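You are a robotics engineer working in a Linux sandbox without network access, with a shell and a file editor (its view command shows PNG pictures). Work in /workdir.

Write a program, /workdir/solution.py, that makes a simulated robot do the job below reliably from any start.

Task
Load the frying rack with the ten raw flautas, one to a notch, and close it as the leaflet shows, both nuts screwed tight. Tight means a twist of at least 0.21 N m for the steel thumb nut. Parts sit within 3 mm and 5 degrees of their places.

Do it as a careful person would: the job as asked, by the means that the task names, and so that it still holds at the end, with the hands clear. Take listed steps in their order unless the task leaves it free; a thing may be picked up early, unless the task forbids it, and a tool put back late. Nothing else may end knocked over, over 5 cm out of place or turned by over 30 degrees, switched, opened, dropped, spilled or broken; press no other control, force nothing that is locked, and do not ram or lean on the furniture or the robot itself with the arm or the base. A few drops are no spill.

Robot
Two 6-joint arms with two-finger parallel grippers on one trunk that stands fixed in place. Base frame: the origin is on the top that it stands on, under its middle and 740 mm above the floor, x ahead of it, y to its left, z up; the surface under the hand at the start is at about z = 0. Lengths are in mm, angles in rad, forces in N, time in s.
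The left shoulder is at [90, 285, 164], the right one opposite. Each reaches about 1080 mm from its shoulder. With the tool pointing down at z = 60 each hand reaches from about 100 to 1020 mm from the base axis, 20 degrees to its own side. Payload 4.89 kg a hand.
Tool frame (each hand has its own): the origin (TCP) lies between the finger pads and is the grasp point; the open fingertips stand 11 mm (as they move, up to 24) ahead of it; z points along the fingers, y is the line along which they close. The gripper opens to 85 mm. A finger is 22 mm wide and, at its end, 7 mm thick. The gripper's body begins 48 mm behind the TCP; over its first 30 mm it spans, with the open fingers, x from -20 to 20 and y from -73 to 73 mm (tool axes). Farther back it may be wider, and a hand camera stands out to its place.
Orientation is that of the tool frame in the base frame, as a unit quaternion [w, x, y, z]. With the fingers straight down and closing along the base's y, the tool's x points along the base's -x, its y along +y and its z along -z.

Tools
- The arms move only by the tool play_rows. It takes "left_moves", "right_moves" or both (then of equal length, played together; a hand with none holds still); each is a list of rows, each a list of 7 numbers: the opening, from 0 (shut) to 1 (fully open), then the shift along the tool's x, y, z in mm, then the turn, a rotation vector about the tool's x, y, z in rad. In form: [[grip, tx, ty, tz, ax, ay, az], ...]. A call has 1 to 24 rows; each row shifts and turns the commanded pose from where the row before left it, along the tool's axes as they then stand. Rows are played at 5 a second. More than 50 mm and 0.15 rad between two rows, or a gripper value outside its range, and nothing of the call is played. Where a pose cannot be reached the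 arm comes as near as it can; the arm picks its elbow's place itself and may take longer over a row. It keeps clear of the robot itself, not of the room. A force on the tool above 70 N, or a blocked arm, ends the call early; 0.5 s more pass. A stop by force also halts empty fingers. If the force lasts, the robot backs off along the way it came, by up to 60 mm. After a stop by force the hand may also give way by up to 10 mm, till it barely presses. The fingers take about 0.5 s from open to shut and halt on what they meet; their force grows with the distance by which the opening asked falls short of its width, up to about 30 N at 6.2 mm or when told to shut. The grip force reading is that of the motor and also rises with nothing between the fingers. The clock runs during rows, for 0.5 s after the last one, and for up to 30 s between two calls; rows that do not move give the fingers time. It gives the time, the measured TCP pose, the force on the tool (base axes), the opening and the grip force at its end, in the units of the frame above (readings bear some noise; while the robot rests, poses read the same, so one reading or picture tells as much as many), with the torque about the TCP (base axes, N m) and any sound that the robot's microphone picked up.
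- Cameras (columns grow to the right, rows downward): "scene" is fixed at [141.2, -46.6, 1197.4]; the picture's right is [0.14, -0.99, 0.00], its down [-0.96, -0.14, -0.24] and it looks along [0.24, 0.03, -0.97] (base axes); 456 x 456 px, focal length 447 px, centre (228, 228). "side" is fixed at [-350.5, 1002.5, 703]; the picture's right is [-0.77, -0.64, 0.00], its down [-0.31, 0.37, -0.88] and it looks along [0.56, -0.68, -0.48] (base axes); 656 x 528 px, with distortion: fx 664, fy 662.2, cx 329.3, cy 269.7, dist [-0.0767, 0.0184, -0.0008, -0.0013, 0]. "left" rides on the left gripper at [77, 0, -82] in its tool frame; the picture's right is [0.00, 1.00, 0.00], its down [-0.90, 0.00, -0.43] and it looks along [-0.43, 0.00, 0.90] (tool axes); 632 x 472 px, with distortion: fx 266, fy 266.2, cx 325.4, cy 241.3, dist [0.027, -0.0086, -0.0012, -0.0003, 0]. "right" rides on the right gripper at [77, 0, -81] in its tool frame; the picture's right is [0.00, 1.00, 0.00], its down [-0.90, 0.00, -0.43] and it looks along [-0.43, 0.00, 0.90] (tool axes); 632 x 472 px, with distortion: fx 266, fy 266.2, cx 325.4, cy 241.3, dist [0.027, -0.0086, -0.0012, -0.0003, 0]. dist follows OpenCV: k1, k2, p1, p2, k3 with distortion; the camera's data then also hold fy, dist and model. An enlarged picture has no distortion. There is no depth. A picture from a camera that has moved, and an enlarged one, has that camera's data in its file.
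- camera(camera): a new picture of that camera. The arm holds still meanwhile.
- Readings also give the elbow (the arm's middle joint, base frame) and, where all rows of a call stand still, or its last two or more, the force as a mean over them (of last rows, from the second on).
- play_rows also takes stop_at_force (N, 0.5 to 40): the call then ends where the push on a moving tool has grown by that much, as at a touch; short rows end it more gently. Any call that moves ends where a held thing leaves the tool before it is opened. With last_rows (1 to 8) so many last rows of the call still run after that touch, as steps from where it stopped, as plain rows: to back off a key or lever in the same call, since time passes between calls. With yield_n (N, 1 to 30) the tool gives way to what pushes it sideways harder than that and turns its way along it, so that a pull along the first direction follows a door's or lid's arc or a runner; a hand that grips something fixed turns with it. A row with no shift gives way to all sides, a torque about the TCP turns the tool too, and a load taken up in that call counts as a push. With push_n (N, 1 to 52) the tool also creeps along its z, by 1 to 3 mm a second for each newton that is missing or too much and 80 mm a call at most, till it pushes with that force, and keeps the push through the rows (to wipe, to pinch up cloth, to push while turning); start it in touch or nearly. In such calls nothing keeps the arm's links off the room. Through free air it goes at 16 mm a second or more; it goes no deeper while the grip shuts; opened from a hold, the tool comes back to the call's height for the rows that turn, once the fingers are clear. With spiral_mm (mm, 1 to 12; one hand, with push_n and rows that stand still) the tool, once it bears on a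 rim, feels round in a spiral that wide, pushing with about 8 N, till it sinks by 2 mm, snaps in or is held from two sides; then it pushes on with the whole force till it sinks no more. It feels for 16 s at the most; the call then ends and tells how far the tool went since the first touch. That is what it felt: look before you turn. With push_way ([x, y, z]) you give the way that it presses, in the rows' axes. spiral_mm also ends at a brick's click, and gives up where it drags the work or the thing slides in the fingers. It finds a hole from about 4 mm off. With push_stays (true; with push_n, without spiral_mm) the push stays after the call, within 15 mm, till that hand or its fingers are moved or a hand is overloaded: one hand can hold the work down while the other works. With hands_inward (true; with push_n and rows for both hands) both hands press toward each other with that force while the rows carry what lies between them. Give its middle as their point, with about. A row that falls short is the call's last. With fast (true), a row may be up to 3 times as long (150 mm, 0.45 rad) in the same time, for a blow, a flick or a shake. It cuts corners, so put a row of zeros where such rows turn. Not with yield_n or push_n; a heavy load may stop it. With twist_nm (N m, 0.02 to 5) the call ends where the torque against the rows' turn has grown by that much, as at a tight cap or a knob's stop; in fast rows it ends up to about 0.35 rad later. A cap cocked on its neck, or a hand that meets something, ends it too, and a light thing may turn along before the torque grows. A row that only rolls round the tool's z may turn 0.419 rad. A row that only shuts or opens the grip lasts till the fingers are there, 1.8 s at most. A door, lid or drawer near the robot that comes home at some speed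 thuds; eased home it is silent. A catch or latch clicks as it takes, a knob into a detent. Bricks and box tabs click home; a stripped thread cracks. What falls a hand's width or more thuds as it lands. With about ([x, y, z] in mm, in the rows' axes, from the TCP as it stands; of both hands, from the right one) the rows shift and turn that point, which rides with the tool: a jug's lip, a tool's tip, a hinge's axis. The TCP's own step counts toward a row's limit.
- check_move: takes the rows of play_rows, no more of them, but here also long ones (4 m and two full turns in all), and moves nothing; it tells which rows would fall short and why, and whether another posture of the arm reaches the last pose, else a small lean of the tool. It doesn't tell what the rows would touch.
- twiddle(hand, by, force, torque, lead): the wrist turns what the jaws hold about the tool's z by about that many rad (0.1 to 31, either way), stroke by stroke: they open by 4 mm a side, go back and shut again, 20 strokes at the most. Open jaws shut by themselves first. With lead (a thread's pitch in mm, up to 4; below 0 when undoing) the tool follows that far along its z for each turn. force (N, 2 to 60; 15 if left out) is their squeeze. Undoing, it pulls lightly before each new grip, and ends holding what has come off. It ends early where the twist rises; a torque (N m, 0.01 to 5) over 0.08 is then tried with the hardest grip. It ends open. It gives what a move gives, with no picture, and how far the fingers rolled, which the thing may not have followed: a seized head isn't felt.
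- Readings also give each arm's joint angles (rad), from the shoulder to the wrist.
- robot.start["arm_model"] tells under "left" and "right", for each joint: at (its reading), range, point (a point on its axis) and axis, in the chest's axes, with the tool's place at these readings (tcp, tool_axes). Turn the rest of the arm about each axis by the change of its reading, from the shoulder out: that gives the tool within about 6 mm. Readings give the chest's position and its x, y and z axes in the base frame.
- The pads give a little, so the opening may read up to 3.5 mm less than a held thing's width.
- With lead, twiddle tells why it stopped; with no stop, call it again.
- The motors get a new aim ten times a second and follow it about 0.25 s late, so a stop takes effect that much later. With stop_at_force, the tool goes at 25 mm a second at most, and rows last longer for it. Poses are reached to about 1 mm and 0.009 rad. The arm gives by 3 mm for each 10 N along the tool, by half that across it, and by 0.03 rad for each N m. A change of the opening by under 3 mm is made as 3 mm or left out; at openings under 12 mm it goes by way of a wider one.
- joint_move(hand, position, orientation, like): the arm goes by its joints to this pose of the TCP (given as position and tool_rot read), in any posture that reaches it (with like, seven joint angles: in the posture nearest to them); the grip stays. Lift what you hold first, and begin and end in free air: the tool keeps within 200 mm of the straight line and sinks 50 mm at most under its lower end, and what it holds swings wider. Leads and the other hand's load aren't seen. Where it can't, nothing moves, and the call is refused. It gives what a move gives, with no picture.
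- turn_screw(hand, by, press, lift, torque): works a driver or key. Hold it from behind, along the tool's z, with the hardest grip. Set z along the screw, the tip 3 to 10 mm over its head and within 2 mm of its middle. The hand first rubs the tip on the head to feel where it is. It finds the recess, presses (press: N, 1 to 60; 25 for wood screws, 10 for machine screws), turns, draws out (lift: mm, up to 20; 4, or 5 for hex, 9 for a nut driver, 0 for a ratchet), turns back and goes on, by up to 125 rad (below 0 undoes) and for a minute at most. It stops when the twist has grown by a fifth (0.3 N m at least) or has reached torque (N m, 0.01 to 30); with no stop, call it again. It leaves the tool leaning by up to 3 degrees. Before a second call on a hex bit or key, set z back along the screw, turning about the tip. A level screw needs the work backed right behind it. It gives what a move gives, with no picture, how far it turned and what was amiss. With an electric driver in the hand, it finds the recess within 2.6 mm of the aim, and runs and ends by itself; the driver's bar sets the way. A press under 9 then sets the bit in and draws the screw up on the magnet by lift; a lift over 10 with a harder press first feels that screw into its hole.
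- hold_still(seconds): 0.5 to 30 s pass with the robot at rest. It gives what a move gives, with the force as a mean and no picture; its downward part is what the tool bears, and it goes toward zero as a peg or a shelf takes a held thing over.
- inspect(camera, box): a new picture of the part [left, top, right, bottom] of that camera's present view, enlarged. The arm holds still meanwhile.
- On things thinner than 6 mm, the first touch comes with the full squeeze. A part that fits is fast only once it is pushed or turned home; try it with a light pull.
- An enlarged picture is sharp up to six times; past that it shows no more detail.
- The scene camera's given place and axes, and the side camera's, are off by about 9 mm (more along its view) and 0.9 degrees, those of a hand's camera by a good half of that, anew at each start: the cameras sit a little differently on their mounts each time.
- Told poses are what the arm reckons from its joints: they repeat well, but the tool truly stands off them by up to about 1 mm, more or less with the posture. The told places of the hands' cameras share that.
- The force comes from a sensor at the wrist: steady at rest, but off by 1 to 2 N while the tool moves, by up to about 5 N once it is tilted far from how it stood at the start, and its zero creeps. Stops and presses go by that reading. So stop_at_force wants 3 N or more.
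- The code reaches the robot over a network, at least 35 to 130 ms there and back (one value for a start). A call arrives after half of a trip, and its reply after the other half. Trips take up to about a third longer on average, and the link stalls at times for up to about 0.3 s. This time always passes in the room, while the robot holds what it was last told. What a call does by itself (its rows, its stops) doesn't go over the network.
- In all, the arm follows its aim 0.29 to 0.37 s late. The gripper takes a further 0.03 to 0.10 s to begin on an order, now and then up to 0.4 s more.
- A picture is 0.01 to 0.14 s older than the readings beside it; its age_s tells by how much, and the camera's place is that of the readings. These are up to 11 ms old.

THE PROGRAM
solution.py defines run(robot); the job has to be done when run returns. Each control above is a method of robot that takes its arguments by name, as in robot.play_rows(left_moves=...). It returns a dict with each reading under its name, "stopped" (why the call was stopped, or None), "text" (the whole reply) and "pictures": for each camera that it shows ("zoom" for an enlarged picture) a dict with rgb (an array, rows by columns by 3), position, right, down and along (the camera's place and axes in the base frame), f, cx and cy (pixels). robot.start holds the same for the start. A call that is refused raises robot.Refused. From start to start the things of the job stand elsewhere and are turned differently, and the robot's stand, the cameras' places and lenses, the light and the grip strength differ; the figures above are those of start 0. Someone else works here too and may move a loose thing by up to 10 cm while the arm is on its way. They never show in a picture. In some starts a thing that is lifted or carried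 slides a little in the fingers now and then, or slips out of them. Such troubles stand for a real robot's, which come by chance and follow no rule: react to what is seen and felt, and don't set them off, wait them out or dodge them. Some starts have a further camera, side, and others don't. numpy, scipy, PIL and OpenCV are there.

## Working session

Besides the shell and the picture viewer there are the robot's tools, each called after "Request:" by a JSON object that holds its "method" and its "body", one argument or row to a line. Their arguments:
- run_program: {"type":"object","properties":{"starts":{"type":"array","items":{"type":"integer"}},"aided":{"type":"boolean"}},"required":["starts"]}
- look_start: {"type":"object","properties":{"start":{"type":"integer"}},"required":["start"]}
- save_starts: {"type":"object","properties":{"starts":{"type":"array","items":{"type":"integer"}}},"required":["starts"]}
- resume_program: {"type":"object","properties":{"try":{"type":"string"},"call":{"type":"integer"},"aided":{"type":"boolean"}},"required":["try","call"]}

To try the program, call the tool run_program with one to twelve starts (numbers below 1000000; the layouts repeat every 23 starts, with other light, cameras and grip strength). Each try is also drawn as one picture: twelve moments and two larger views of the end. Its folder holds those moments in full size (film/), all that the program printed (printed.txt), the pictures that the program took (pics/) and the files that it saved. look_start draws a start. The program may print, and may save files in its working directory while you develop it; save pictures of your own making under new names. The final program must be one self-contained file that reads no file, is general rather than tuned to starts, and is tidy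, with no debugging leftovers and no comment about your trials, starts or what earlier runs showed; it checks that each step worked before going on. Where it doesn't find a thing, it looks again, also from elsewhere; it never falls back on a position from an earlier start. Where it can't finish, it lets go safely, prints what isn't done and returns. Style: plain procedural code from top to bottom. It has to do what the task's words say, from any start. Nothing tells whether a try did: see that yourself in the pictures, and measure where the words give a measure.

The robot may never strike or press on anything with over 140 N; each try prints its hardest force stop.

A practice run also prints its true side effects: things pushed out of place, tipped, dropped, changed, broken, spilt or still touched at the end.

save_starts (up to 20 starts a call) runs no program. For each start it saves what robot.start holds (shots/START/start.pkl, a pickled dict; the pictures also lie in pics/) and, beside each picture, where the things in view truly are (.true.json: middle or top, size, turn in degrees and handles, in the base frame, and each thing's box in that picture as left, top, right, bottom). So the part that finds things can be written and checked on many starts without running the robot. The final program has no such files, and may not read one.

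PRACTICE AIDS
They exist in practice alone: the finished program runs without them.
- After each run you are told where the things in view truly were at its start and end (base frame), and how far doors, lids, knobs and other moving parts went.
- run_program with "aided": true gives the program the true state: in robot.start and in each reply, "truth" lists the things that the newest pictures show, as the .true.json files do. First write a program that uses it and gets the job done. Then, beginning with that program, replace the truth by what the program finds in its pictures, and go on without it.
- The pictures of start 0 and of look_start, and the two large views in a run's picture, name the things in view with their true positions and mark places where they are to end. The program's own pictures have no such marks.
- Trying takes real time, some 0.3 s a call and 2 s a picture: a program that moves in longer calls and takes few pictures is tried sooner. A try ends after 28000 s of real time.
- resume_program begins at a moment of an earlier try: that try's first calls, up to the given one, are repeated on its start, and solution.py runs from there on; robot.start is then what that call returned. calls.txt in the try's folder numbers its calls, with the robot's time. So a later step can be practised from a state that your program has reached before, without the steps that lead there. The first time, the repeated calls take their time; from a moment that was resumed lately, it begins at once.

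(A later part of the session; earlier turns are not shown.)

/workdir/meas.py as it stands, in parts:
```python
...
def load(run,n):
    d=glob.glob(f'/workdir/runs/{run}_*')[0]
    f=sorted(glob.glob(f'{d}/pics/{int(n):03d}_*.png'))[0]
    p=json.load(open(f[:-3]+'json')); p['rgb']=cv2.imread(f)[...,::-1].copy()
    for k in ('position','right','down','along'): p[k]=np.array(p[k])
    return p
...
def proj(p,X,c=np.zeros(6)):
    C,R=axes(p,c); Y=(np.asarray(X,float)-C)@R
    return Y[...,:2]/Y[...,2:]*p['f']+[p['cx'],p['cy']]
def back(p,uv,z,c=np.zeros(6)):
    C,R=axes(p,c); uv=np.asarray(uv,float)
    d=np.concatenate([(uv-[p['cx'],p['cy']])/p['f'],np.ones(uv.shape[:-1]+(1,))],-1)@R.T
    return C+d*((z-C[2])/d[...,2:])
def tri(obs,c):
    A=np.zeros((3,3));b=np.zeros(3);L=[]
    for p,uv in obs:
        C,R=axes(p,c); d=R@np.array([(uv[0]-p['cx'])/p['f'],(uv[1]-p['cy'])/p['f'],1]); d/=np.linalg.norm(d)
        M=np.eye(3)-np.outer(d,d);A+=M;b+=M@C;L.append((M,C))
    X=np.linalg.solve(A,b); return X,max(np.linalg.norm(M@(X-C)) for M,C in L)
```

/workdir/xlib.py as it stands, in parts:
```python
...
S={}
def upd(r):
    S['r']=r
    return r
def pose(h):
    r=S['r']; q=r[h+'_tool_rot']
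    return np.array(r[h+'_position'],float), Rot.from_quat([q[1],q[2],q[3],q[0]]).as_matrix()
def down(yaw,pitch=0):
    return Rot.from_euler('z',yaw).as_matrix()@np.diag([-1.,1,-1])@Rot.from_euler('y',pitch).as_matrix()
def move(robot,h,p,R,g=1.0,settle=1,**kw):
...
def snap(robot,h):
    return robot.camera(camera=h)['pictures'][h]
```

```bash
cd /workdir; cat > ortho.py <<'E'
from meas import *
def ortho(p,c,z,org,a,w,h,s):
    u=np.array([np.cos(a),np.sin(a),0]);v=np.array([-np.sin(a),np.cos(a),0])
    xs=(np.arange(int(w/s))-int(w/s)//2)*s; ys=-(np.arange(int(h/s))-int(h/s)//2)*s
    X=np.array([org[0],org[1],z])+xs[None,:,None]*u+ys[:,None,None]*v
    m=proj(p,X,c).astype(np.float32)
    return cv2.remap(p['rgb'],m[...,0],m[...,1],cv2.INTER_CUBIC)
E
python3 - <<'E'
from meas import *
np.set_printoptions(precision=2,suppress=True)
x=np.load('v/c_right.npy'); c=x[:6]; a=x[8]
U=np.array([[np.cos(a),np.sin(a),0],[-np.sin(a),np.cos(a),0],[0,0,1]]);o=np.array([x[6],x[7],0.])
P={n:load('004',n) for n in (3,4,5,8,9,10,11,12,13,19,20,21,22,23,24,28,29,30,31,32,33,45,46,47,48)}
P2={n:load('005',n) for n in (131,132,133,134,137,138)}
def T(name,*ob,rack=True):
    X,e=tri([(P.get(n) or P2[n],uv) for n,uv in ob],c); print(name,U@(X-o) if rack else X,round(e,2)); return X
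for uv in [(35,96),(603,96),(581,341),(57,342)]: print(U@(back(P[3],uv,x[11],c)-o))
T('corner',(3,(35,96)),(8,(15,70)))
T('tooth top outer',(4,(174,506-472)),(8,(99,136)))
T('tooth2 top',(4,(345,516-472)),(8,(190,132)))
T('tooth3 top',(4,(503,516-472)),(8,(278,132)))
T('far tooth2 top',(4,(358,847-472)),(9,(1062-632,224)))
T('rail bottom',(4,(270,525-472)),(8,(150,112)))
print('post tips'); 
for n,uv in ((11,(925-632,820)[0:1]+(348+0,)),): pass
for n,uv in [(11,(925-632,820-472)),(13,(1013-632,1279-944))]:
    for z in (116,117,118): print(z,U@(back(P[n],uv,z,c)-o))
for z in (12,13,14,15,16): print('collar',z,[U@(back(P[12],uv,z,c)-o) for uv in [(303,1160-944)]],U@(back(P[5],(1140-632,686-472),z,c)-o),U@(back(P[5],(1140-632,645-472),z,c)-o))
print('thread start',[(z,U@(back(P[11],(970-632,600-472),z,c)-o)) for z in (88,90,92,94)])
print('tier')
h1=T('hole',(19,(152,216)),(28,(154,228)),(134,(293,718-472)),rack=False)
h2=T('hole',(20,(1127-632,209)),(29,(1125-632,219)),rack=False)
print(np.linalg.norm(h1-h2))
zt=(h1[2]+h2[2])/2
for n,uv in [(19,(134,216)),(19,(170,216)),(19,(87,42)),(19,(119,382)),(19,(190,41)),(19,(202,191)),(19,(205,243)),(19,(300,41)),(19,(300,65)),(19,(300,357)),(19,(300,380))]: print(uv,back(P[n],uv,zt,c)-h1)
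T('tier corner top',(19,(87,42)),(28,(25,50)),(134,(569,672-472)),rack=False)
X=T('tier corner top',(19,(119,382)),(28,(165,362)),(134,(125,680-472)),rack=False)
for z in np.arange(19,24): print(z,proj(P2[134],[X[0],X[1],z],c),'want',(119,647-472))
T('tooth top',(19,(354,33)),(28,(325,83)),rack=False)
T('tooth top',(19,(508,31)),(28,(497,81)),rack=False)
print('grid')
g1=T('hole',(21,(158,694-472)),(30,(159,704-472)),(133,(1569-1264,255)),rack=False)
g2=T('hole',(22,(1129-632,688-472)),(31,(1124-632,696-472)),rack=False)
print(np.linalg.norm(g1-g2)); zt=(g1[2]+g2[2])/2
for n,uv in [(21,(140,694)),(21,(176,694)),(21,(95,534)),(21,(125,846)),(21,(196,533)),(21,(208,671)),(21,(211,718)),(21,(400,531)),(21,(400,551)),(21,(400,827)),(21,(400,845))]: print(uv,back(P[n],(uv[0],uv[1]-472),zt,c)-g1)
X=T('grid corner',(21,(125,846-472)),(133,(1370-1264,215)),rack=False)
for z in np.arange(19,24): print(z,proj(P2[133],[X[0],X[1],z],c),'want',(1368-1264,183))
for a_,b_ in [((21,(296,610-472)),(30,(285,636-472))),((21,(589,610-472)),(30,(587,636-472)))]: print(back(P[21],a_[1],24,c)-g1)
print('handle')
k1=T('hole',(21,(18,930-472)),(30,(74,832-472)),(132,(1040-632,188)),rack=False)
k2=T('hole',(24,(927-632,1128-944)),(33,(928-632,1113-944)),rack=False)
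print(np.linalg.norm(k1-k2))
for uv in [(993,188),(1088,188),(920,68),(1172,72)]: print(back(P2[132],(uv[0]-632,uv[1]),k1[2],c)-k1)
X=back(P2[132],(920-632,68),k1[2],c)
for z in np.arange(7,12): print(z,proj(P2[132],[X[0],X[1],z],c),'want',(920-632,30))
print((k1+k2)/2)
T('grip end',(23,(188,1213-944)),(32,(217,1324-944)),rack=False)
T('grip end',(23,(531,1223-944)),(32,(536,1328-944)),rack=False)
T('upright',(23,(218,1107-944)),(32,(208,1101-944)),rack=False)
T('upright',(23,(593,1115-944)),(32,(593,1108-944)),rack=False)
for z in (70,):print(back(P[23],(360,1181-944),z,c)-back(P[23],(360,1258-944),z,c))
print('nuts')
n1=T('nut',(46,(273,726-472)),(137,(986-632,736-472)),rack=False)
n2=T('nut',(45,(943-632,265)),(138,(1578-1264,708-472)),rack=False)
print([back(P[46],(u,v-472),n1[2],c)-n1 for u,v in [(156,726),(391,725),(237,726),(309,726)]])
print([back(P[45],(u-632,v),n2[2],c)-n2 for u,v in [(832,265),(1055,265),(908,265),(979,265)]])
X=back(P2[137],(1121-632,710-472),n1[2],c)
for z in np.arange(12,22,2): print(z,proj(P2[137],[X[0],X[1],z],c),'want',(1108-632,605-472))
print('spacer',[back(P[48],(u,v-944),38,c) for u,v in [(271,1155),(452,1152),(325,1155),(398,1154)]])
E
```

```text
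[-137.71   60.72    9.19]
[137.92  60.03   9.19]
[138.55 -60.48   9.19]
[-138.42  -60.73    9.19]
corner [-138.42   61.03    7.61] 0.04
tooth top outer [-102.5    44.23   30.97] 0.08
tooth2 top [-60.89  42.41  26.73] 0.14
tooth3 top [-20.16  42.28  26.74] 0.48
far tooth2 top [-60.76 -41.85  27.77] 0.26
rail bottom [-82.48  41.97  13.53] 0.85
post tips
116 [-123.83   -4.86  116.  ]
117 [-122.68   -2.56  117.  ]
118 [-121.52   -0.26  118.  ]
116 [124.14  -3.25 116.  ]
117 [122.92  -0.97 117.  ]
118 [121.71   1.31 118.  ]
collar 12 [array([-122.95,   -2.19,   12.  ])] [123.07   0.15  12.  ] [122.12  11.04  12.  ]
collar 13 [array([-122.38,   -1.05,   13.  ])] [122.68   0.14  13.  ] [121.74  11.    13.  ]
collar 14 [array([-121.8 ,    0.09,   14.  ])] [122.29   0.14  14.  ] [121.35  10.96  14.  ]
collar 15 [array([-121.23,    1.23,   15.  ])] [121.91   0.13  15.  ] [120.97  10.93  15.  ]
collar 16 [array([-120.66,    2.37,   16.  ])] [121.52   0.13  16.  ] [120.59  10.89  16.  ]
thread start [(88, array([-124.51,   -5.7 ,   88.  ])), (90, array([-122.68,   -2.06,   90.  ])), (92, array([-120.85,    1.58,   92.  ])), (94, array([-119.02,    5.22,   94.  ]))]
tier
hole [ 316.71 -467.68   28.06] 0.33
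hole [ 316.09 -223.36   28.3 ] 0.12
244.31752408325772
(134, 216) [-0.18 -5.01  0.12]
(170, 216) [-0.12  5.14  0.12]
(87, 42) [-44.68 -13.57   0.12]
(119, 382) [ 45.   -13.7    0.12]
(190, 41) [-44.76  14.55   0.12]
(202, 191) [-6.63 14.69  0.12]
(205, 243) [ 7.09 14.42  0.12]
(300, 41) [-44.58  44.54   0.12]
(300, 65) [-38.62  44.17   0.12]
(300, 357) [38.3  39.39  0.12]
(300, 380) [44.73 38.99  0.12]
tier corner top [ 272.02 -481.51   27.86] 0.23
tier corner top [ 361.52 -481.46   28.51] 0.38
19 [114.87 168.42] want (119, 175)
20 [115.69 172.61] want (119, 175)
21 [116.51 176.81] want (119, 175)
22 [117.33 181.02] want (119, 175)
23 [118.16 185.24] want (119, 175)
tooth top [ 274.47 -406.12   41.9 ] 0.34
tooth top [ 274.29 -365.78   41.9 ] 0.19
grid
hole [ 421.71 -467.52   28.65] 0.51
hole [ 421.17 -223.3    28.7 ] 0.11
244.23015872026426
(140, 694) [-0.09 -5.01  0.03]
(176, 694) [-0.04  5.19  0.03]
(95, 534) [-44.47 -13.44   0.03]
(125, 846) [ 44.56 -13.38   0.03]
(196, 533) [-44.59  14.36   0.03]
(208, 671) [-6.53 14.76  0.03]
(211, 718) [ 6.89 14.59  0.03]
(400, 531) [-44.82  70.46   0.03]
(400, 551) [-39.43  70.25   0.03]
(400, 827) [39.23 67.12  0.03]
(400, 845) [44.66 66.91  0.03]
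grid corner [ 466.15 -481.16   28.19] 0.26
19 [102.52 176.41] want (104, 183)
20 [102.76 180.62] want (104, 183)
21 [103.   184.84] want (104, 183)
22 [103.24 189.06] want (104, 183)
23 [103.48 193.3 ] want (104, 183)
[-23.11  39.47  -4.65]
[-22.67 122.31  -4.65]
handle
hole [ 497.22 -522.43   13.98] 0.55
hole [ 506.4  -278.22   13.21] 0.07
244.38635698112284
[ 4.72 -0.57 -0.  ]
[-5.56 -0.43 -0.  ]
[ 11.93 -14.51  -0.  ]
[-13.35 -13.76  -0.  ]
7 [288.22  13.26] want (288, 30)
8 [288.19  21.04] want (288, 30)
9 [288.16  28.84] want (288, 30)
10 [288.13  36.66] want (288, 30)
11 [288.1   44.51] want (288, 30)
[ 501.81 -400.32   13.59]
grip end [ 499.4  -441.34   85.27] 0.2
grip end [ 502.58 -360.14   84.73] 0.11
upright [ 499.63 -455.32   11.69] 0.31
upright [ 502.37 -345.12   12.41] 0.07
[-20.83   0.95   0.  ]
nuts
nut [ 239.41 -473.48   28.57] 0.08
nut [ 203.25 -422.45   20.62] 0.09
[array([ -0.09, -13.93,   0.  ]), array([ 0.07, 14.18,  0.  ]), array([ 0.01, -4.24,  0.  ]), array([0.09, 4.37, 0.  ])]
[array([ -0.21, -13.65,  -0.  ]), array([ 0.09, 13.63, -0.  ]), array([-0.11, -4.35, -0.  ]), array([-0.01,  4.33, -0.  ])]
12 [472.72  98.39] want (476, 133)
14 [474.66 114.98] want (476, 133)
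16 [476.6  131.64] want (476, 133)
18 [478.55 148.38] want (476, 133)
20 [480.51 165.18] want (476, 133)
spacer [array([ 239.18, -321.92,   38.  ]), array([ 239.03, -299.86,   38.  ]), array([ 239.25, -315.32,   38.  ]), array([ 239.22, -306.42,   38.  ])]
```

```bash
cd /workdir; cat xlib.py > solution.py; cat >> solution.py <<'E'
def run(robot):
    upd(robot.start)
    h='left'
    def rows(rs,tag='',**kw):
        r=upd(robot.play_rows(left_moves=[[float(x) for x in q] for q in rs],**kw))
        print(tag,rs[0],len(rs),r['left_position'],r['left_tool_rot'],r['left_force'],r['left_wrist_torque'],r['left_width'],r['left_grip_force'],r['stopped'],r['t'])
        return r
    move(robot,h,[430,204,100],down(0))
    for i in range(4): rows([[1,0,0,0,0,0,0]],'zero')
    for i in range(6): rows([[1,0.3,0,0,0,0,0]],'small')
    for i in range(6): rows([[1,0,-0.2,0,0,0,0.002]],'small')
    for i in range(3): rows([[1,0,0,20,0,0,0]],'dn'); rows([[1,0,0,-20,0,0,0]],'up')
    for i in range(3): rows([[1,0,0,20,0,0,0],[1,0,0,0,0,0,0],[1,0,0,0,0,0,0]],'dn'); rows([[1,0,0,-20,0,0,0],[1,0,0,0,0,0,0],[1,0,0,0,0,0,0]],'up')
    print(robot.hold_still(seconds=1)['text'])
    for (x,y),w in zip([(430,204),(429,251),(428,298),(427,345),(426,392)],(23.5,22.5,21.5,20.5,19)):
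        move(robot,h,[x,y,80],down(0),g=38/85)
        move(robot,h,[x,y,34],down(0),g=38/85)
        rows([[28/85,0,0,0,0,0,0]]*2,'28')
        rows([[w/85,0,0,0,0,0,0]]*3,'grip %s'%w)
        rows([[w/85,0,0,-15,0,0,0]]*2+[[w/85,0,0,0,0,0,0]]*3,'lift')
        snap(robot,h)
        rows([[w/85,0,0,15,0,0,0]]*2+[[w/85,0,0,0,0,0,0]]*2,'down')
        rows([[36/85,0,0,0,0,0,0]]*3,'open')
        rows([[36/85,0,0,-25,0,0,0]]*2,'up')
E
```

```text
(no output)
```

Request:
{"method": "run_program", "body": {
  "starts": [0]
}}

```text
start 0: the program ran to its end; ended at 83 s after 75 calls; force stops 0; side effects: none; picture: runs/006_start0/film.png
truly, at the start (base frame, mm): rack base middle [321.0, -19.0, 59.0], turned 122.0 degrees; raw flauta middle [276.0, 389.0, 20.0], turned -89.0 degrees; raw flauta middle [277.0, 342.0, 20.0], turned -89.0 degrees; raw flauta middle [278.0, 295.0, 20.0], turned -89.0 degrees; raw flauta middle [279.0, 248.0, 20.0], turned -89.0 degrees; raw flauta middle [280.0, 201.0, 20.0], turned -89.0 degrees; dark spacer middle [184.0, -269.0, 15.0], turned -94.0 degrees; dark spacer middle [190.0, -226.0, 15.0], turned -153.0 degrees; raw flauta middle [426.0, 392.0, 20.0], turned -89.0 degrees; raw flauta middle [427.0, 345.0, 20.0], turned -89.0 degrees; raw flauta middle [428.0, 298.0, 20.0], turned -89.0 degrees; raw flauta middle [429.0, 251.0, 20.0], turned -89.0 degrees; raw flauta middle [430.0, 204.0, 20.0], turned -89.0 degrees; dark spacer middle [238.0, -311.0, 23.0], turned -90.0 degrees; dark spacer middle [186.0, -356.0, 10.0], turned -92.0 degrees; notched tier middle [315.0, -345.0, 31.0], turned -90.0 degrees
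truly, at the end (base frame, mm): rack base middle [321.0, -19.0, 59.0], turned 122.0 degrees; raw flauta middle [276.0, 389.0, 20.0], turned -89.0 degrees; raw flauta middle [277.0, 342.0, 20.0], turned -89.0 degrees; raw flauta middle [278.0, 295.0, 20.0], turned -89.0 degrees; raw flauta middle [279.0, 248.0, 20.0], turned -89.0 degrees; raw flauta middle [280.0, 201.0, 20.0], turned -89.0 degrees; dark spacer middle [184.0, -269.0, 15.0], turned -94.0 degrees; dark spacer middle [190.0, -226.0, 15.0], turned -153.0 degrees; raw flauta middle [427.0, 392.0, 20.0], turned -90.0 degrees; raw flauta middle [428.0, 346.0, 20.0], turned -89.0 degrees; raw flauta middle [429.0, 298.0, 20.0], turned -90.0 degrees; raw flauta middle [429.0, 251.0, 19.0], turned -90.0 degrees; raw flauta middle [431.0, 204.0, 20.0], turned -90.0 degrees; dark spacer middle [238.0, -311.0, 23.0], turned -90.0 degrees; dark spacer middle [186.0, -356.0, 10.0], turned -92.0 degrees; notched tier middle [315.0, -345.0, 31.0], turned -90.0 degrees
, -25, 0, 0, 0] 2 [428.1, 298.1, 83.6] [-0.001, 0.001, 1.0, 0.003] [0.6, 0.1, -0.8] [-0.01, 0.07, -0.02] 36.5 0.0 None 61.5
move left [427. 345.  80.] -> [426.5, 344.4, 80.0] None 62.7 [0.3, 0.0, 0.1] 36.5 [-0.164, -0.093, 0.0, 2.405, 2.311, 1.569, -0.166]
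move left [427. 345.  34.] -> [427.3, 345.7, 34.1] None 63.9 [0.6, -0.3, -0.6] 36.5 [-0.168, 0.031, 0.0, 2.461, 2.492, 1.569, -0.159]
28 [0.32941176470588235, 0, 0, 0, 0, 0, 0] 2 [427.3, 345.7, 34.0] [-0.001, -0.004, 1.0, -0.001] [0.7, -0.2, -0.7] [0.03, 0.11, 0.0] 27.5 0.0 None 65.2
grip 20.5 [0.2411764705882353, 0, 0, 0, 0, 0, 0] 3 [427.3, 345.7, 34.0] [-0.001, -0.004, 1.0, -0.001] [0.8, -0.1, -0.5] [0.02, 0.11, 0.01] 23.2 7.6 None 66.6
lift [0.2411764705882353, 0, 0, -15, 0, 0, 0] 5 [427.6, 345.8, 63.6] [-0.001, -0.004, 1.0, -0.001] [0.8, 0.1, -1.4] [-0.06, 0.11, -0.02] 23.2 6.9 None 68.2
down [0.2411764705882353, 0, 0, 15, 0, 0, 0] 4 [427.4, 345.5, 34.1] [-0.001, -0.004, 1.0, -0.001] [0.1, 0.2, 1.0] [-0.04, 0.03, -0.01] 23.2 7.5 None 69.7
open [0.4235294117647059, 0, 0, 0, 0, 0, 0] 3 [427.4, 345.5, 34.0] [-0.001, -0.004, 1.0, -0.001] [0.2, -0.1, 0.4] [0.01, 0.03, -0.01] 36.5 0.1 None 71.1
up [0.4235294117647059, 0, 0, -25, 0, 0, 0] 2 [427.1, 345.5, 83.5] [-0.001, -0.004, 1.0, -0.001] [-0.1, 0.0, -1.3] [-0.01, -0.01, -0.02] 36.5 0.0 None 72.1
move left [426. 392.  80.] -> [426.4, 392.0, 80.5] None 73.4 [0.6, -0.1, -0.6] 36.5 [-0.3, -0.115, 0.0, 2.426, 2.316, 1.567, -0.302]
move left [426. 392.  34.] -> [425.3, 391.8, 34.0] None 74.6 [0.1, -0.1, 0.0] 36.5 [-0.293, 0.014, 0.0, 2.482, 2.494, 1.578, -0.295]
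28 [0.32941176470588235, 0, 0, 0, 0, 0, 0] 2 [425.3, 391.8, 34.0] [-0.002, 0.001, 1.0, 0.004] [0.3, -0.1, 0.0] [0.0, 0.03, -0.01] 28.4 0.1 None 76.0
grip 19 [0.2235294117647059, 0, 0, 0, 0, 0, 0] 3 [425.3, 391.8, 34.1] [-0.002, 0.001, 1.0, 0.004] [0.2, -0.1, 0.0] [0.01, 0.01, -0.01] 22.7 12.9 None 77.6
lift [0.2235294117647059, 0, 0, -15, 0, 0, 0] 5 [425.4, 392.0, 63.7] [-0.002, 0.001, 1.0, 0.004] [0.5, 0.1, -1.4] [-0.04, 0.08, -0.03] 22.7 13.5 None 79.2
down [0.2235294117647059, 0, 0, 15, 0, 0, 0] 4 [425.6, 391.9, 34.1] [-0.002, 0.001, 1.0, 0.004] [0.5, 0.3, -0.6] [-0.03, 0.08, 0.01] 22.7 12.9 None 80.7
open [0.4235294117647059, 0, 0, 0, 0, 0, 0] 3 [425.6, 391.9, 34.1] [-0.002, 0.001, 1.0, 0.004] [0.5, 0.3, -0.5] [-0.02, 0.07, 0.01] 35.6 0.1 None 82.2
up [0.4235294117647059, 0, 0, -25, 0, 0, 0] 2 [425.4, 391.9, 84.2] [-0.001, 0.001, 1.0, 0.004] [0.3, -0.6, -1.0] [0.09, 0.04, -0.04] 35.6 0.0 None 83.2
```

```bash
cd /workdir; cat runs/006_start0/printed.txt | cut -c1-200
```

```text
move left [430. 204. 100.] -> [430.6, 204.1, 100.2] None 2.4 [0.0, -0.3, -0.3] 85.3 [0.209, 0.005, 0.0, 2.246, 2.253, 1.571, 0.209]
zero [1, 0, 0, 0, 0, 0, 0] 1 [430.5, 204.0, 100.1] [0.0, 0.0, 1.0, 0.0] [0.1, -0.2, -0.1] [0.02, -0.01, 0.0] 85.3 0.0 None 3.3
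zero [1, 0, 0, 0, 0, 0, 0] 1 [430.5, 204.0, 100.1] [0.0, 0.0, 1.0, 0.0] [0.0, 0.0, -0.2] [0.0, -0.02, 0.0] 85.3 0.1 None 4.1
zero [1, 0, 0, 0, 0, 0, 0] 1 [430.5, 204.0, 100.1] [0.0, 0.0, 1.0, 0.0] [0.0, -0.2, -0.2] [0.03, -0.01, 0.0] 85.3 0.1 None 4.9
zero [1, 0, 0, 0, 0, 0, 0] 1 [430.5, 204.0, 100.1] [0.0, 0.0, 1.0, 0.0] [0.2, -0.2, -0.3] [0.04, 0.01, 0.0] 85.3 0.0 None 5.7
small [1, 0.3, 0, 0, 0, 0, 0] 1 [430.5, 204.0, 100.1] [0.0, 0.0, 1.0, 0.0] [0.3, -0.2, -0.2] [0.03, 0.02, -0.01] 85.3 0.0 None 6.6
small [1, 0.3, 0, 0, 0, 0, 0] 1 [430.5, 204.0, 100.1] [0.0, 0.0, 1.0, 0.0] [0.3, -0.2, -0.1] [0.03, 0.03, 0.0] 85.3 0.1 None 7.4
small [1, 0.3, 0, 0, 0, 0, 0] 1 [429.1, 204.2, 100.1] [0.0, 0.0, 1.0, 0.0] [0.9, 0.1, -0.3] [0.0, 0.14, -0.01] 85.3 0.0 None 8.2
small [1, 0.3, 0, 0, 0, 0, 0] 1 [429.1, 204.2, 100.2] [0.0, 0.0, 1.0, 0.0] [0.8, 0.3, -0.3] [-0.02, 0.12, -0.01] 85.3 0.1 None 9.0
small [1, 0.3, 0, 0, 0, 0, 0] 1 [429.1, 204.2, 100.2] [0.0, 0.0, 1.0, 0.0] [0.7, 0.0, -0.3] [0.02, 0.1, -0.01] 85.3 0.1 None 9.8
small [1, 0.3, 0, 0, 0, 0, 0] 1 [429.1, 204.2, 100.2] [0.0, 0.0, 1.0, 0.0] [0.9, 0.0, -0.6] [0.02, 0.14, -0.01] 85.3 0.0 None 10.7
small [1, 0, -0.2, 0, 0, 0, 0.002] 1 [429.1, 204.2, 100.2] [0.0, 0.0, 1.0, 0.0] [0.6, 0.1, -0.4] [0.01, 0.08, -0.01] 85.3 0.0 None 11.5
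small [1, 0, -0.2, 0, 0, 0, 0.002] 1 [429.1, 204.2, 100.2] [0.0, 0.0, 1.0, 0.0] [0.8, 0.0, -0.3] [0.02, 0.12, -0.02] 85.3 0.1 None 12.3
small [1, 0, -0.2, 0, 0, 0, 0.002] 1 [428.6, 202.7, 99.9] [0.0, 0.004, 1.0, 0.0] [0.6, 0.1, -0.4] [-0.02, 0.08, -0.02] 85.3 0.1 None 13.1
small [1, 0, -0.2, 0, 0, 0, 0.002] 1 [428.7, 202.8, 99.9] [0.0, 0.004, 1.0, 0.0] [0.7, 0.0, -0.5] [-0.01, 0.09, -0.02] 85.3 0.0 None 13.9
small [1, 0, -0.2, 0, 0, 0, 0.002] 1 [428.7, 202.8, 99.9] [0.0, 0.004, 1.0, 0.0] [0.9, -0.2, -0.3] [0.02, 0.12, -0.01] 85.3 0.1 None 14.8
small [1, 0, -0.2, 0, 0, 0, 0.002] 1 [428.7, 202.8, 99.9] [0.0, 0.004, 1.0, 0.0] [0.7, -0.1, -0.4] [0.0, 0.1, -0.02] 85.3 0.1 None 15.6
dn [1, 0, 0, 20, 0, 0, 0] 1 [428.7, 202.8, 79.9] [0.0, 0.004, 1.0, 0.0] [0.7, 0.1, 0.0] [-0.01, 0.09, -0.02] 85.3 0.1 None 16.4
up [1, 0, 0, -20, 0, 0, 0] 1 [428.5, 202.9, 99.9] [0.001, 0.004, 1.0, 0.0] [-0.1, 0.2, -0.8] [-0.03, -0.01, -0.02] 85.3 0.0 None 17.2
dn [1, 0, 0, 20, 0, 0, 0] 1 [428.7, 202.8, 80.3] [0.0, 0.004, 1.0, 0.0] [0.1, -0.1, -0.9] [0.01, 0.02, 0.0] 85.3 0.0 None 18.1
up [1, 0, 0, -20, 0, 0, 0] 1 [428.2, 202.8, 100.0] [0.001, 0.004, 1.0, 0.0] [0.6, 0.5, -1.0] [-0.07, 0.08, -0.02] 85.3 0.1 None 18.9
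dn [1, 0, 0, 20, 0, 0, 0] 1 [428.2, 203.1, 80.0] [0.0, 0.004, 1.0, 0.0] [-0.1, -0.1, -0.2] [0.0, 0.0, 0.03] 85.3 0.0 None 19.7
up [1, 0, 0, -20, 0, 0, 0] 1 [428.2, 202.9, 100.3] [0.001, 0.004, 1.0, 0.0] [-0.1, 0.2, -0.9] [-0.02, -0.02, -0.04] 85.3 0.0 None 20.5
dn [1, 0, 0, 20, 0, 0, 0] 3 [428.2, 202.8, 80.1] [0.0, 0.004, 1.0, 0.0] [1.1, 0.4, -0.5] [-0.04, 0.16, 0.01] 85.3 0.1 None 21.8
up [1, 0, 0, -20, 0, 0, 0] 3 [428.4, 202.8, 100.2] [0.0, 0.004, 1.0, 0.0] [0.0, 0.1, -0.9] [-0.03, 0.0, 0.0] 85.3 0.1 None 23.0
dn [1, 0, 0, 20, 0, 0, 0] 3 [428.4, 202.8, 80.2] [0.0, 0.004, 1.0, 0.0] [-0.1, -0.2, -0.6] [0.02, -0.01, 0.0] 85.3 0.0 None 24.2
up [1, 0, 0, -20, 0, 0, 0] 3 [428.1, 202.9, 100.0] [0.0, 0.004, 1.0, 0.0] [1.3, 0.4, -0.5] [-0.05, 0.19, -0.03] 85.3 0.1 None 25.5
dn [1, 0, 0, 20, 0, 0, 0] 3 [428.7, 202.8, 80.4] [0.0, 0.004, 1.0, 0.0] [0.7, 0.1, 0.2] [-0.02, 0.08, -0.01] 85.3 0.1 None 26.7
up [1, 0, 0, -20, 0, 0, 0] 3 [428.4, 202.8, 99.8] [0.0, 0.004, 1.0, 0.0] [0.4, -0.3, -0.8] [0.06, 0.06, -0.05] 85.3 0.0 None 27.9
t: 29.4
left_position: [428.4, 202.8, 99.7]
left_tool_rot: [0.0, 0.004, 1.0, 0.0]
left_force: [0.5, -0.1, -0.9]
left_mean force: [0.52, -0.37, -0.9]
left_wrist_torque: [0.03, 0.07, -0.04]
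left_width: 85.3
left_grip_force: 0.0
left_joint angles: [0.215, 0.005, 0.0, 2.25, 2.253, 1.571, 0.204]
left_elbow: [60.2, 412.9, 589.0]
right_position: [458.2, -124.8, 403.1]
right_tool_rot: [0.001, 0.0, 1.0, 0.0]
right_force: [0.5, -0.1, -0.1]
right_mean force: [0.12, 0.06, 0.04]
right_wrist_torque: [0.02, 0.06, -0.01]
right_width: 85.3
right_grip_force: 0.1
right_joint angles: [0.363, -0.026, 0.0, 1.454, 1.429, 1.571, 0.363]
right_elbow: [46.9, -416.8, 589.0]
chest position: [-0.0, -0.0, 164.1]
chest axes: [[1.0, 0.0, 0.0], [0.0, 1.0, 0.0], [0.0, 0.0, 1.0]]
move left [430. 204.  80.] -> [429.9, 204.0, 79.7] None 30.5 [0.2, 0.0, -0.3] 38.3 [0.209, 0.045, 0.0, 2.274, 2.32, 1.571, 0.209]
move left [430. 204.  34.] -> [430.1, 204.2, 34.4] None 31.7 [0.8, 0.4, -0.5] 38.3 [0.209, 0.152, 0.0, 2.323, 2.475, 1.571, 0.209]
28 [0.32941176470588235, 0, 0, 0, 0, 0, 0] 2 [430.0, 204.3, 34.4] [0.001, 0.0, 1.0, 0.0] [0.6, 0.2, -0.4] [-0.01, 0.08, -0.04] 28.4 0.1 None 32.9
grip 23.5 [0.27647058823529413, 0, 0, 0, 0, 0, 0] 3 [430.0, 204.3, 34.4] [0.001, 0.0, 1.0, 0.0] [0.7, 0.5, -0.6] [-0.06, 0.09, -0.04] 24.0 1.1 None 34.1
lift [0.27647058823529413, 0, 0, -15, 0, 0, 0] 5 [430.2, 204.1, 64.1] [0.001, 0.0, 1.0, 0.0] [0.4, -0.4, -1.3] [0.06, 0.06, -0.04] 24.0 0.2 None 35.8
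down [0.27647058823529413, 0, 0, 15, 0, 0, 0] 4 [430.4, 204.3, 34.6] [0.001, 0.0, 1.0, 0.0] [-0.2, 0.0, -1.0] [0.02, -0.02, -0.01] 24.0 1.1 None 37.3
open [0.4235294117647059, 0, 0, 0, 0, 0, 0] 3 [430.4, 204.4, 34.6] [0.001, 0.0, 1.0, 0.0] [0.0, 0.0, -0.3] [0.01, 0.0, -0.02] 35.6 0.0 None 38.7
up [0.4235294117647059, 0, 0, -25, 0, 0, 0] 2 [430.3, 204.2, 84.9] [0.001, 0.0, 1.0, 0.0] [1.2, 0.4, -1.2] [-0.06, 0.14, 0.0] 35.6 0.0 None 39.7
move left [429. 251.  80.] -> [429.5, 250.2, 79.5] None 41.0 [0.4, -0.2, -0.7] 38.9 [0.094, -0.007, 0.0, 2.33, 2.325, 1.569, 0.093]
move left [429. 251.  34.] -> [428.7, 251.3, 34.2] None 42.2 [0.4, 0.0, -0.3] 38.9 [0.091, 0.103, 0.0, 2.379, 2.475, 1.569, 0.089]
28 [0.32941176470588235, 0, 0, 0, 0, 0, 0] 2 [428.7, 251.4, 34.2] [-0.003, 0.0, 1.0, -0.001] [0.2, 0.1, -0.5] [-0.02, 0.04, 0.0] 27.5 0.0 None 43.4
grip 22.5 [0.2647058823529412, 0, 0, 0, 0, 0, 0] 3 [428.7, 251.4, 34.4] [-0.003, 0.0, 1.0, -0.001] [0.4, 0.2, -0.6] [-0.03, 0.07, 0.0] 22.7 0.0 stopped in row 3 (left hand): the held thing left the to
lift [0.2647058823529412, 0, 0, -15, 0, 0, 0] 5 [428.7, 251.4, 63.8] [-0.003, 0.0, 1.0, -0.001] [0.3, -0.1, -1.4] [0.01, 0.04, -0.04] 22.7 1.0 None 46.7
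down [0.2647058823529412, 0, 0, 15, 0, 0, 0] 4 [428.4, 251.4, 34.2] [-0.003, 0.0, 1.0, -0.001] [0.7, 0.2, 0.9] [-0.01, 0.07, 0.0] 23.2 1.4 None 48.2
open [0.4235294117647059, 0, 0, 0, 0, 0, 0] 3 [428.4, 251.4, 34.2] [-0.003, 0.0, 1.0, -0.001] [0.6, 0.1, -0.2] [0.0, 0.08, 0.0] 35.9 0.0 None 49.6
up [0.4235294117647059, 0, 0, -25, 0, 0, 0] 2 [428.4, 251.4, 84.8] [-0.003, 0.0, 1.0, -0.001] [0.2, -0.2, -0.9] [0.03, 0.02, -0.06] 35.9 0.0 None 50.6
move left [428. 298.  80.] -> [428.4, 298.0, 80.0] None 51.9 [0.9, 0.4, -0.6] 38.9 [-0.035, -0.056, 0.0, 2.375, 2.32, 1.567, -0.035]
move left [428. 298.  34.] -> [427.6, 297.8, 33.4] None 53.1 [0.7, -0.3, 0.3] 38.9 [-0.028, 0.065, 0.0, 2.428, 2.491, 1.578, -0.028]
28 [0.32941176470588235, 0, 0, 0, 0, 0, 0] 2 [427.6, 297.8, 33.4] [-0.001, 0.001, 1.0, 0.003] [0.4, -0.2, 0.3] [0.02, 0.05, 0.01] 28.1 0.0 None 54.3
grip 21.5 [0.2529411764705882, 0, 0, 0, 0, 0, 0] 3 [428.3, 298.0, 33.6] [-0.001, 0.001, 1.0, 0.003] [0.4, -0.5, -0.2] [0.04, 0.04, 0.0] 23.2 6.1 None 55.9
lift [0.2529411764705882, 0, 0, -15, 0, 0, 0] 5 [427.7, 298.2, 63.8] [-0.001, 0.001, 1.0, 0.003] [0.1, -0.2, -1.7] [0.03, 0.01, -0.03] 23.2 5.8 None 57.5
down [0.2529411764705882, 0, 0, 15, 0, 0, 0] 4 [427.5, 298.0, 33.4] [-0.001, 0.001, 1.0, 0.003] [0.3, 0.0, -0.6] [-0.01, 0.03, 0.0] 23.2 6.3 None 59.0
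open [0.4235294117647059, 0, 0, 0, 0, 0, 0] 3 [427.4, 298.0, 33.3] [-0.002, 0.001, 1.0, 0.003] [0.5, 0.3, -0.2] [-0.04, 0.07, 0.0] 36.5 0.1 None 60.5
up [0.4235294117647059, 0, 0, -25, 0, 0, 0] 2 [428.1, 298.1, 83.6] [-0.001, 0.001, 1.0, 0.003] [0.6, 0.1, -0.8] [-0.01, 0.07, -0.02] 36.5 0.0 None 61.5
move left [427. 345.  80.] -> [426.5, 344.4, 80.0] None 62.7 [0.3, 0.0, 0.1] 36.5 [-0.164, -0.093, 0.0, 2.405, 2.311, 1.569, -0.166]
move left [427. 345.  34.] -> [427.3, 345.7, 34.1] None 63.9 [0.6, -0.3, -0.6] 36.5 [-0.168, 0.031, 0.0, 2.461, 2.492, 1.569, -0.159]
28 [0.32941176470588235, 0, 0, 0, 0, 0, 0] 2 [427.3, 345.7, 34.0] [-0.001, -0.004, 1.0, -0.001] [0.7, -0.2, -0.7] [0.03, 0.11, 0.0] 27.5 0.0 None 65.2
grip 20.5 [0.2411764705882353, 0, 0, 0, 0, 0, 0] 3 [427.3, 345.7, 34.0] [-0.001, -0.004, 1.0, -0.001] [0.8, -0.1, -0.5] [0.02, 0.11, 0.01] 23.2 7.6 None 66.6
lift [0.2411764705882353, 0, 0, -15, 0, 0, 0] 5 [427.6, 345.8, 63.6] [-0.001, -0.004, 1.0, -0.001] [0.8, 0.1, -1.4] [-0.06, 0.11, -0.02] 23.2 6.9 None 68.2
down [0.2411764705882353, 0, 0, 15, 0, 0, 0] 4 [427.4, 345.5, 34.1] [-0.001, -0.004, 1.0, -0.001] [0.1, 0.2, 1.0] [-0.04, 0.03, -0.01] 23.2 7.5 None 69.7
open [0.4235294117647059, 0, 0, 0, 0, 0, 0] 3 [427.4, 345.5, 34.0] [-0.001, -0.004, 1.0, -0.001] [0.2, -0.1, 0.4] [0.01, 0.03, -0.01] 36.5 0.1 None 71.1
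up [0.4235294117647059, 0, 0, -25, 0, 0, 0] 2 [427.1, 345.5, 83.5] [-0.001, -0.004, 1.0, -0.001] [-0.1, 0.0, -1.3] [-0.01, -0.01, -0.02] 36.5 0.0 None 72.1
move left [426. 392.  80.] -> [426.4, 392.0, 80.5] None 73.4 [0.6, -0.1, -0.6] 36.5 [-0.3, -0.115, 0.0, 2.426, 2.316, 1.567, -0.302]
move left [426. 392.  34.] -> [425.3, 391.8, 34.0] None 74.6 [0.1, -0.1, 0.0] 36.5 [-0.293, 0.014, 0.0, 2.482, 2.494, 1.578, -0.295]
28 [0.32941176470588235, 0, 0, 0, 0, 0, 0] 2 [425.3, 391.8, 34.0] [-0.002, 0.001, 1.0, 0.004] [0.3, -0.1, 0.0] [0.0, 0.03, -0.01] 28.4 0.1 None 76.0
grip 19 [0.2235294117647059, 0, 0, 0, 0, 0, 0] 3 [425.3, 391.8, 34.1] [-0.002, 0.001, 1.0, 0.004] [0.2, -0.1, 0.0] [0.01, 0.01, -0.01] 22.7 12.9 None 77.6
lift [0.2235294117647059, 0, 0, -15, 0, 0, 0] 5 [425.4, 392.0, 63.7] [-0.002, 0.001, 1.0, 0.004] [0.5, 0.1, -1.4] [-0.04, 0.08, -0.03] 22.7 13.5 None 79.2
down [0.2235294117647059, 0, 0, 15, 0, 0, 0] 4 [425.6, 391.9, 34.1] [-0.002, 0.001, 1.0, 0.004] [0.5, 0.3, -0.6] [-0.03, 0.08, 0.01] 22.7 12.9 None 80.7
open [0.4235294117647059, 0, 0, 0, 0, 0, 0] 3 [425.6, 391.9, 34.1] [-0.002, 0.001, 1.0, 0.004] [0.5, 0.3, -0.5] [-0.02, 0.07, 0.01] 35.6 0.1 None 82.2
up [0.4235294117647059, 0, 0, -25, 0, 0, 0] 2 [425.4, 391.9, 84.2] [-0.001, 0.001, 1.0, 0.004] [0.3, -0.6, -1.0] [0.09, 0.04, -0.04] 35.6 0.0 None 83.2
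```

```bash
cd /workdir; cat xlib.py > solution.py; cat >> solution.py <<'E'
def rows_to(p0,R0,p,R,g=0.4):
    return [g,*[float(x) for x in R0.T@(np.array(p)-p0)],*[float(x) for x in Rot.from_matrix(R0.T@R).as_rotvec()]]
def run(robot):
    upd(robot.start)
    h='right'
    move(robot,'left',[430,480,330],down(0))
    move(robot,h,[400,-300,200],down(0),g=0.4)
    p0,R0=pose(h)
    B=np.array([60,-420,0.]); a=0.5; r=np.array([np.cos(a),np.sin(a),0])
    first=True
    for tilt in (0,0.25,0.5,0.75):
      for yaw in (-2.4,-1.57,-0.8,0,0.8,1.57):
        R=Rot.from_rotvec(tilt*np.cross([0,0,1],r)).as_matrix()@down(yaw)
        rows=[rows_to(p0,R0,B+300*r+[0,0,42],R)]
        rows+=[[0.4,*[float(x) for x in R.T@(-10*r)],0,0,0]]*22
        out=robot.check_move(right_moves=rows)
        if first: print(out); first=False
        print('tilt',tilt,'yaw',yaw,out['text'][:420])
    # fine positioning
    rng=np.random.default_rng(0)
    for mode in range(3):
      for k in range(5):
        p=np.array([380,-100,200.])+rng.uniform(-30,30,3); R=down(rng.uniform(-.3,.3))
        for rep in range(2):
            if 'c' not in S: S['c']=(np.array([400,-300,200.]),down(0))
            pc,Rc=S['c']
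            if rep==1: p=p+rng.uniform(-.6,.6,3); R=R@Rot.from_rotvec(rng.uniform(-.004,.004,3)).as_matrix()
            n=6 if rep==0 else 1
            rv=Rot.from_matrix(Rc.T@R).as_rotvec(); rows=[]
            for i in range(n):
                rows.append([0.4,*(Rc.T@(p-pc)/n),*(rv/n)]); Rc=Rc@Rot.from_rotvec(rv/n).as_matrix()
            if rep==1 and mode>0:
                d=np.array([3,3,3,.02,.02,.02])*mode
                rows+=[[0.4,*d],[0.4,0,0,0,0,0,0],[0.4,*(-Rot.from_rotvec(d[3:]).inv().apply(d[:3])),*(-d[3:])]]
            rows+=[[0.4,0,0,0,0,0,0]]
            rr=upd(robot.play_rows(right_moves=[[float(x) for x in q] for q in rows])); S['c']=(p,R)
            pm,Rm=pose(h)
            print(mode,rep,(pm-p).round(2),Rot.from_matrix(R.T@Rm).as_rotvec().round(4),rr['right_joint angles'])
E
```

```text
(no output)
```

Request:
{"method": "run_program", "body": {
  "starts": [0]
}}

```text
start 0: the program ran to its end; ended at 57 s after 56 calls; force stops 0; side effects: none; picture: runs/007_start0/film.png
truly, at the start (base frame, mm): rack base middle [321.0, -19.0, 59.0], turned 122.0 degrees; raw flauta middle [276.0, 389.0, 20.0], turned -89.0 degrees; raw flauta middle [277.0, 342.0, 20.0], turned -89.0 degrees; raw flauta middle [278.0, 295.0, 20.0], turned -89.0 degrees; raw flauta middle [279.0, 248.0, 20.0], turned -89.0 degrees; raw flauta middle [280.0, 201.0, 20.0], turned -89.0 degrees; dark spacer middle [184.0, -269.0, 15.0], turned -94.0 degrees; dark spacer middle [190.0, -226.0, 15.0], turned -153.0 degrees; raw flauta middle [426.0, 392.0, 20.0], turned -89.0 degrees; raw flauta middle [427.0, 345.0, 20.0], turned -89.0 degrees; raw flauta middle [428.0, 298.0, 20.0], turned -89.0 degrees; raw flauta middle [429.0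, 251.0, 20.0], turned -89.0 degrees; raw flauta middle [430.0, 204.0, 20.0], turned -89.0 degrees; dark spacer middle [238.0, -311.0, 23.0], turned -90.0 degrees; dark spacer middle [186.0, -356.0, 10.0], turned -92.0 degrees; notched tier middle [315.0, -345.0, 31.0], turned -90.0 degrees
truly, at the end (base frame, mm): rack base middle [321.0, -19.0, 59.0], turned 122.0 degrees; raw flauta middle [276.0, 389.0, 20.0], turned -89.0 degrees; raw flauta middle [277.0, 342.0, 20.0], turned -89.0 degrees; raw flauta middle [278.0, 295.0, 20.0], turned -89.0 degrees; raw flauta middle [279.0, 248.0, 20.0], turned -89.0 degrees; raw flauta middle [280.0, 201.0, 20.0], turned -89.0 degrees; dark spacer middle [184.0, -269.0, 15.0], turned -94.0 degrees; dark spacer middle [190.0, -226.0, 15.0], turned -153.0 degrees; raw flauta middle [426.0, 392.0, 20.0], turned -89.0 degrees; raw flauta middle [427.0, 345.0, 20.0], turned -89.0 degrees; raw flauta middle [428.0, 298.0, 20.0], turned -89.0 degrees; raw flauta middle [429.0, 251.0, 20.0], turned -89.0 degrees; raw flauta middle [430.0, 204.0, 20.0], turned -89.0 degrees; dark spacer middle [238.0, -311.0, 23.0], turned -90.0 degrees; dark spacer middle [186.0, -356.0, 10.0], turned -92.0 degrees; notched tier middle [315.0, -345.0, 31.0], turned -90.0 degrees
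17] [0.468, -0.182, 0.0, 2.089, 1.913, 1.571, 0.379]
0 1 [-0.24 -0.02 -0.33] [-0.0057 -0.0056 -0.0029] [0.468, -0.18, 0.0, 2.089, 1.913, 1.569, 0.379]
0 0 [-0.81 -0.24  0.59] [-0.0003  0.004   0.0008] [0.459, -0.044, 0.0, 2.056, 2.009, 1.571, 0.328]
0 1 [-0.84 -0.01  0.61] [-0.0034  0.0005  0.002 ] [0.459, -0.044, 0.0, 2.056, 2.009, 1.571, 0.328]
0 0 [-0.09 -0.31  0.34] [-0.002   0.0001 -0.0012] [0.456, -0.093, 0.0, 2.026, 1.934, 1.569, 0.553]
0 1 [-0.16  0.12  0.57] [-0.0029  0.0054 -0.0039] [0.459, -0.091, 0.0, 2.025, 1.934, 1.569, 0.555]
1 0 [-0.83  0.14  0.31] [-0.0037  0.0025 -0.    ] [0.435, -0.093, 0.0, 1.981, 1.888, 1.567, 0.698]
1 1 [-0.83 -0.64  0.87] [0.0016 0.0016 0.0016] [0.436, -0.093, 0.0, 1.977, 1.883, 1.574, 0.696]
1 0 [-0.77 -0.61  0.55] [-0.0021  0.0039 -0.0018] [0.45, -0.093, 0.0, 2.108, 2.012, 1.567, 0.4]
1 1 [-0.43 -0.32  0.72] [-0.0016  0.0031  0.0014] [0.454, -0.093, 0.0, 2.108, 2.016, 1.573, 0.405]
1 0 [-0.55  0.47  0.88] [ 0.     0.    -0.002] [0.529, -0.012, 0.0, 1.974, 1.962, 1.571, 0.255]
1 1 [-0.35 -0.14  1.33] [-0.0005  0.0009  0.0003] [0.529, -0.01, 0.0, 1.972, 1.957, 1.573, 0.255]
1 0 [-0.26  0.35  0.94] [-0.0003  0.004  -0.0008] [0.469, -0.049, 0.0, 1.993, 1.943, 1.569, 0.297]
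1 1 [-0.26  0.17  1.69] [ 0.0004  0.0054 -0.0006] [0.471, -0.049, 0.0, 1.991, 1.941, 1.574, 0.302]
1 0 [-0.05 -0.48  0.52] [-0.0024  0.0038 -0.0022] [0.51, 0.051, 0.0, 1.983, 2.03, 1.567, 0.29]
1 1 [-0.32 -0.22  0.94] [-0.0022  0.0011 -0.0009] [0.513, 0.052, 0.0, 1.981, 2.03, 1.571, 0.297]
2 0 [-0.9   0.16  0.89] [ 0.002   0.0003 -0.0025] [0.456, -0.124, 0.0, 2.018, 1.894, 1.573, 0.199]
2 1 [-0.42 -0.29  1.06] [-0.0027 -0.0023 -0.0004] [0.454, -0.127, 0.0, 2.021, 1.901, 1.573, 0.199]
2 0 [-0.96 -0.6   0.75] [ 0.0003  0.002  -0.0015] [0.417, -0.127, 0.0, 2.035, 1.908, 1.571, 0.707]
2 1 [-0.57 -0.12  1.13] [0.0021 0.0015 0.002 ] [0.415, -0.126, 0.0, 2.032, 1.904, 1.567, 0.705]
2 0 [-0.76  0.08  1.54] [ 0.002  -0.002   0.0013] [0.489, -0.126, 0.0, 1.993, 1.868, 1.573, 0.452]
2 1 [-0.97 -0.41  1.17] [-0.0018  0.0049 -0.001 ] [0.485, -0.129, 0.0, 1.995, 1.866, 1.567, 0.445]
2 0 [-0.47  0.05  1.22] [-0.002   0.002  -0.0037] [0.485, -0.079, 0.0, 1.976, 1.897, 1.569, 0.445]
2 1 [-0.91 -0.14  1.24] [0.0009 0.0024 0.0013] [0.487, -0.079, 0.0, 1.972, 1.89, 1.571, 0.45]
2 0 [-0.66  0.16  1.2 ] [ 0.0026  0.0058 -0.0022] [0.494, -0.077, 0.0, 1.967, 1.885, 1.571, 0.705]
2 1 [-0.74  0.87  1.55] [0.0018 0.0042 0.0011] [0.497, -0.075, 0.0, 1.965, 1.885, 1.573, 0.714]
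```

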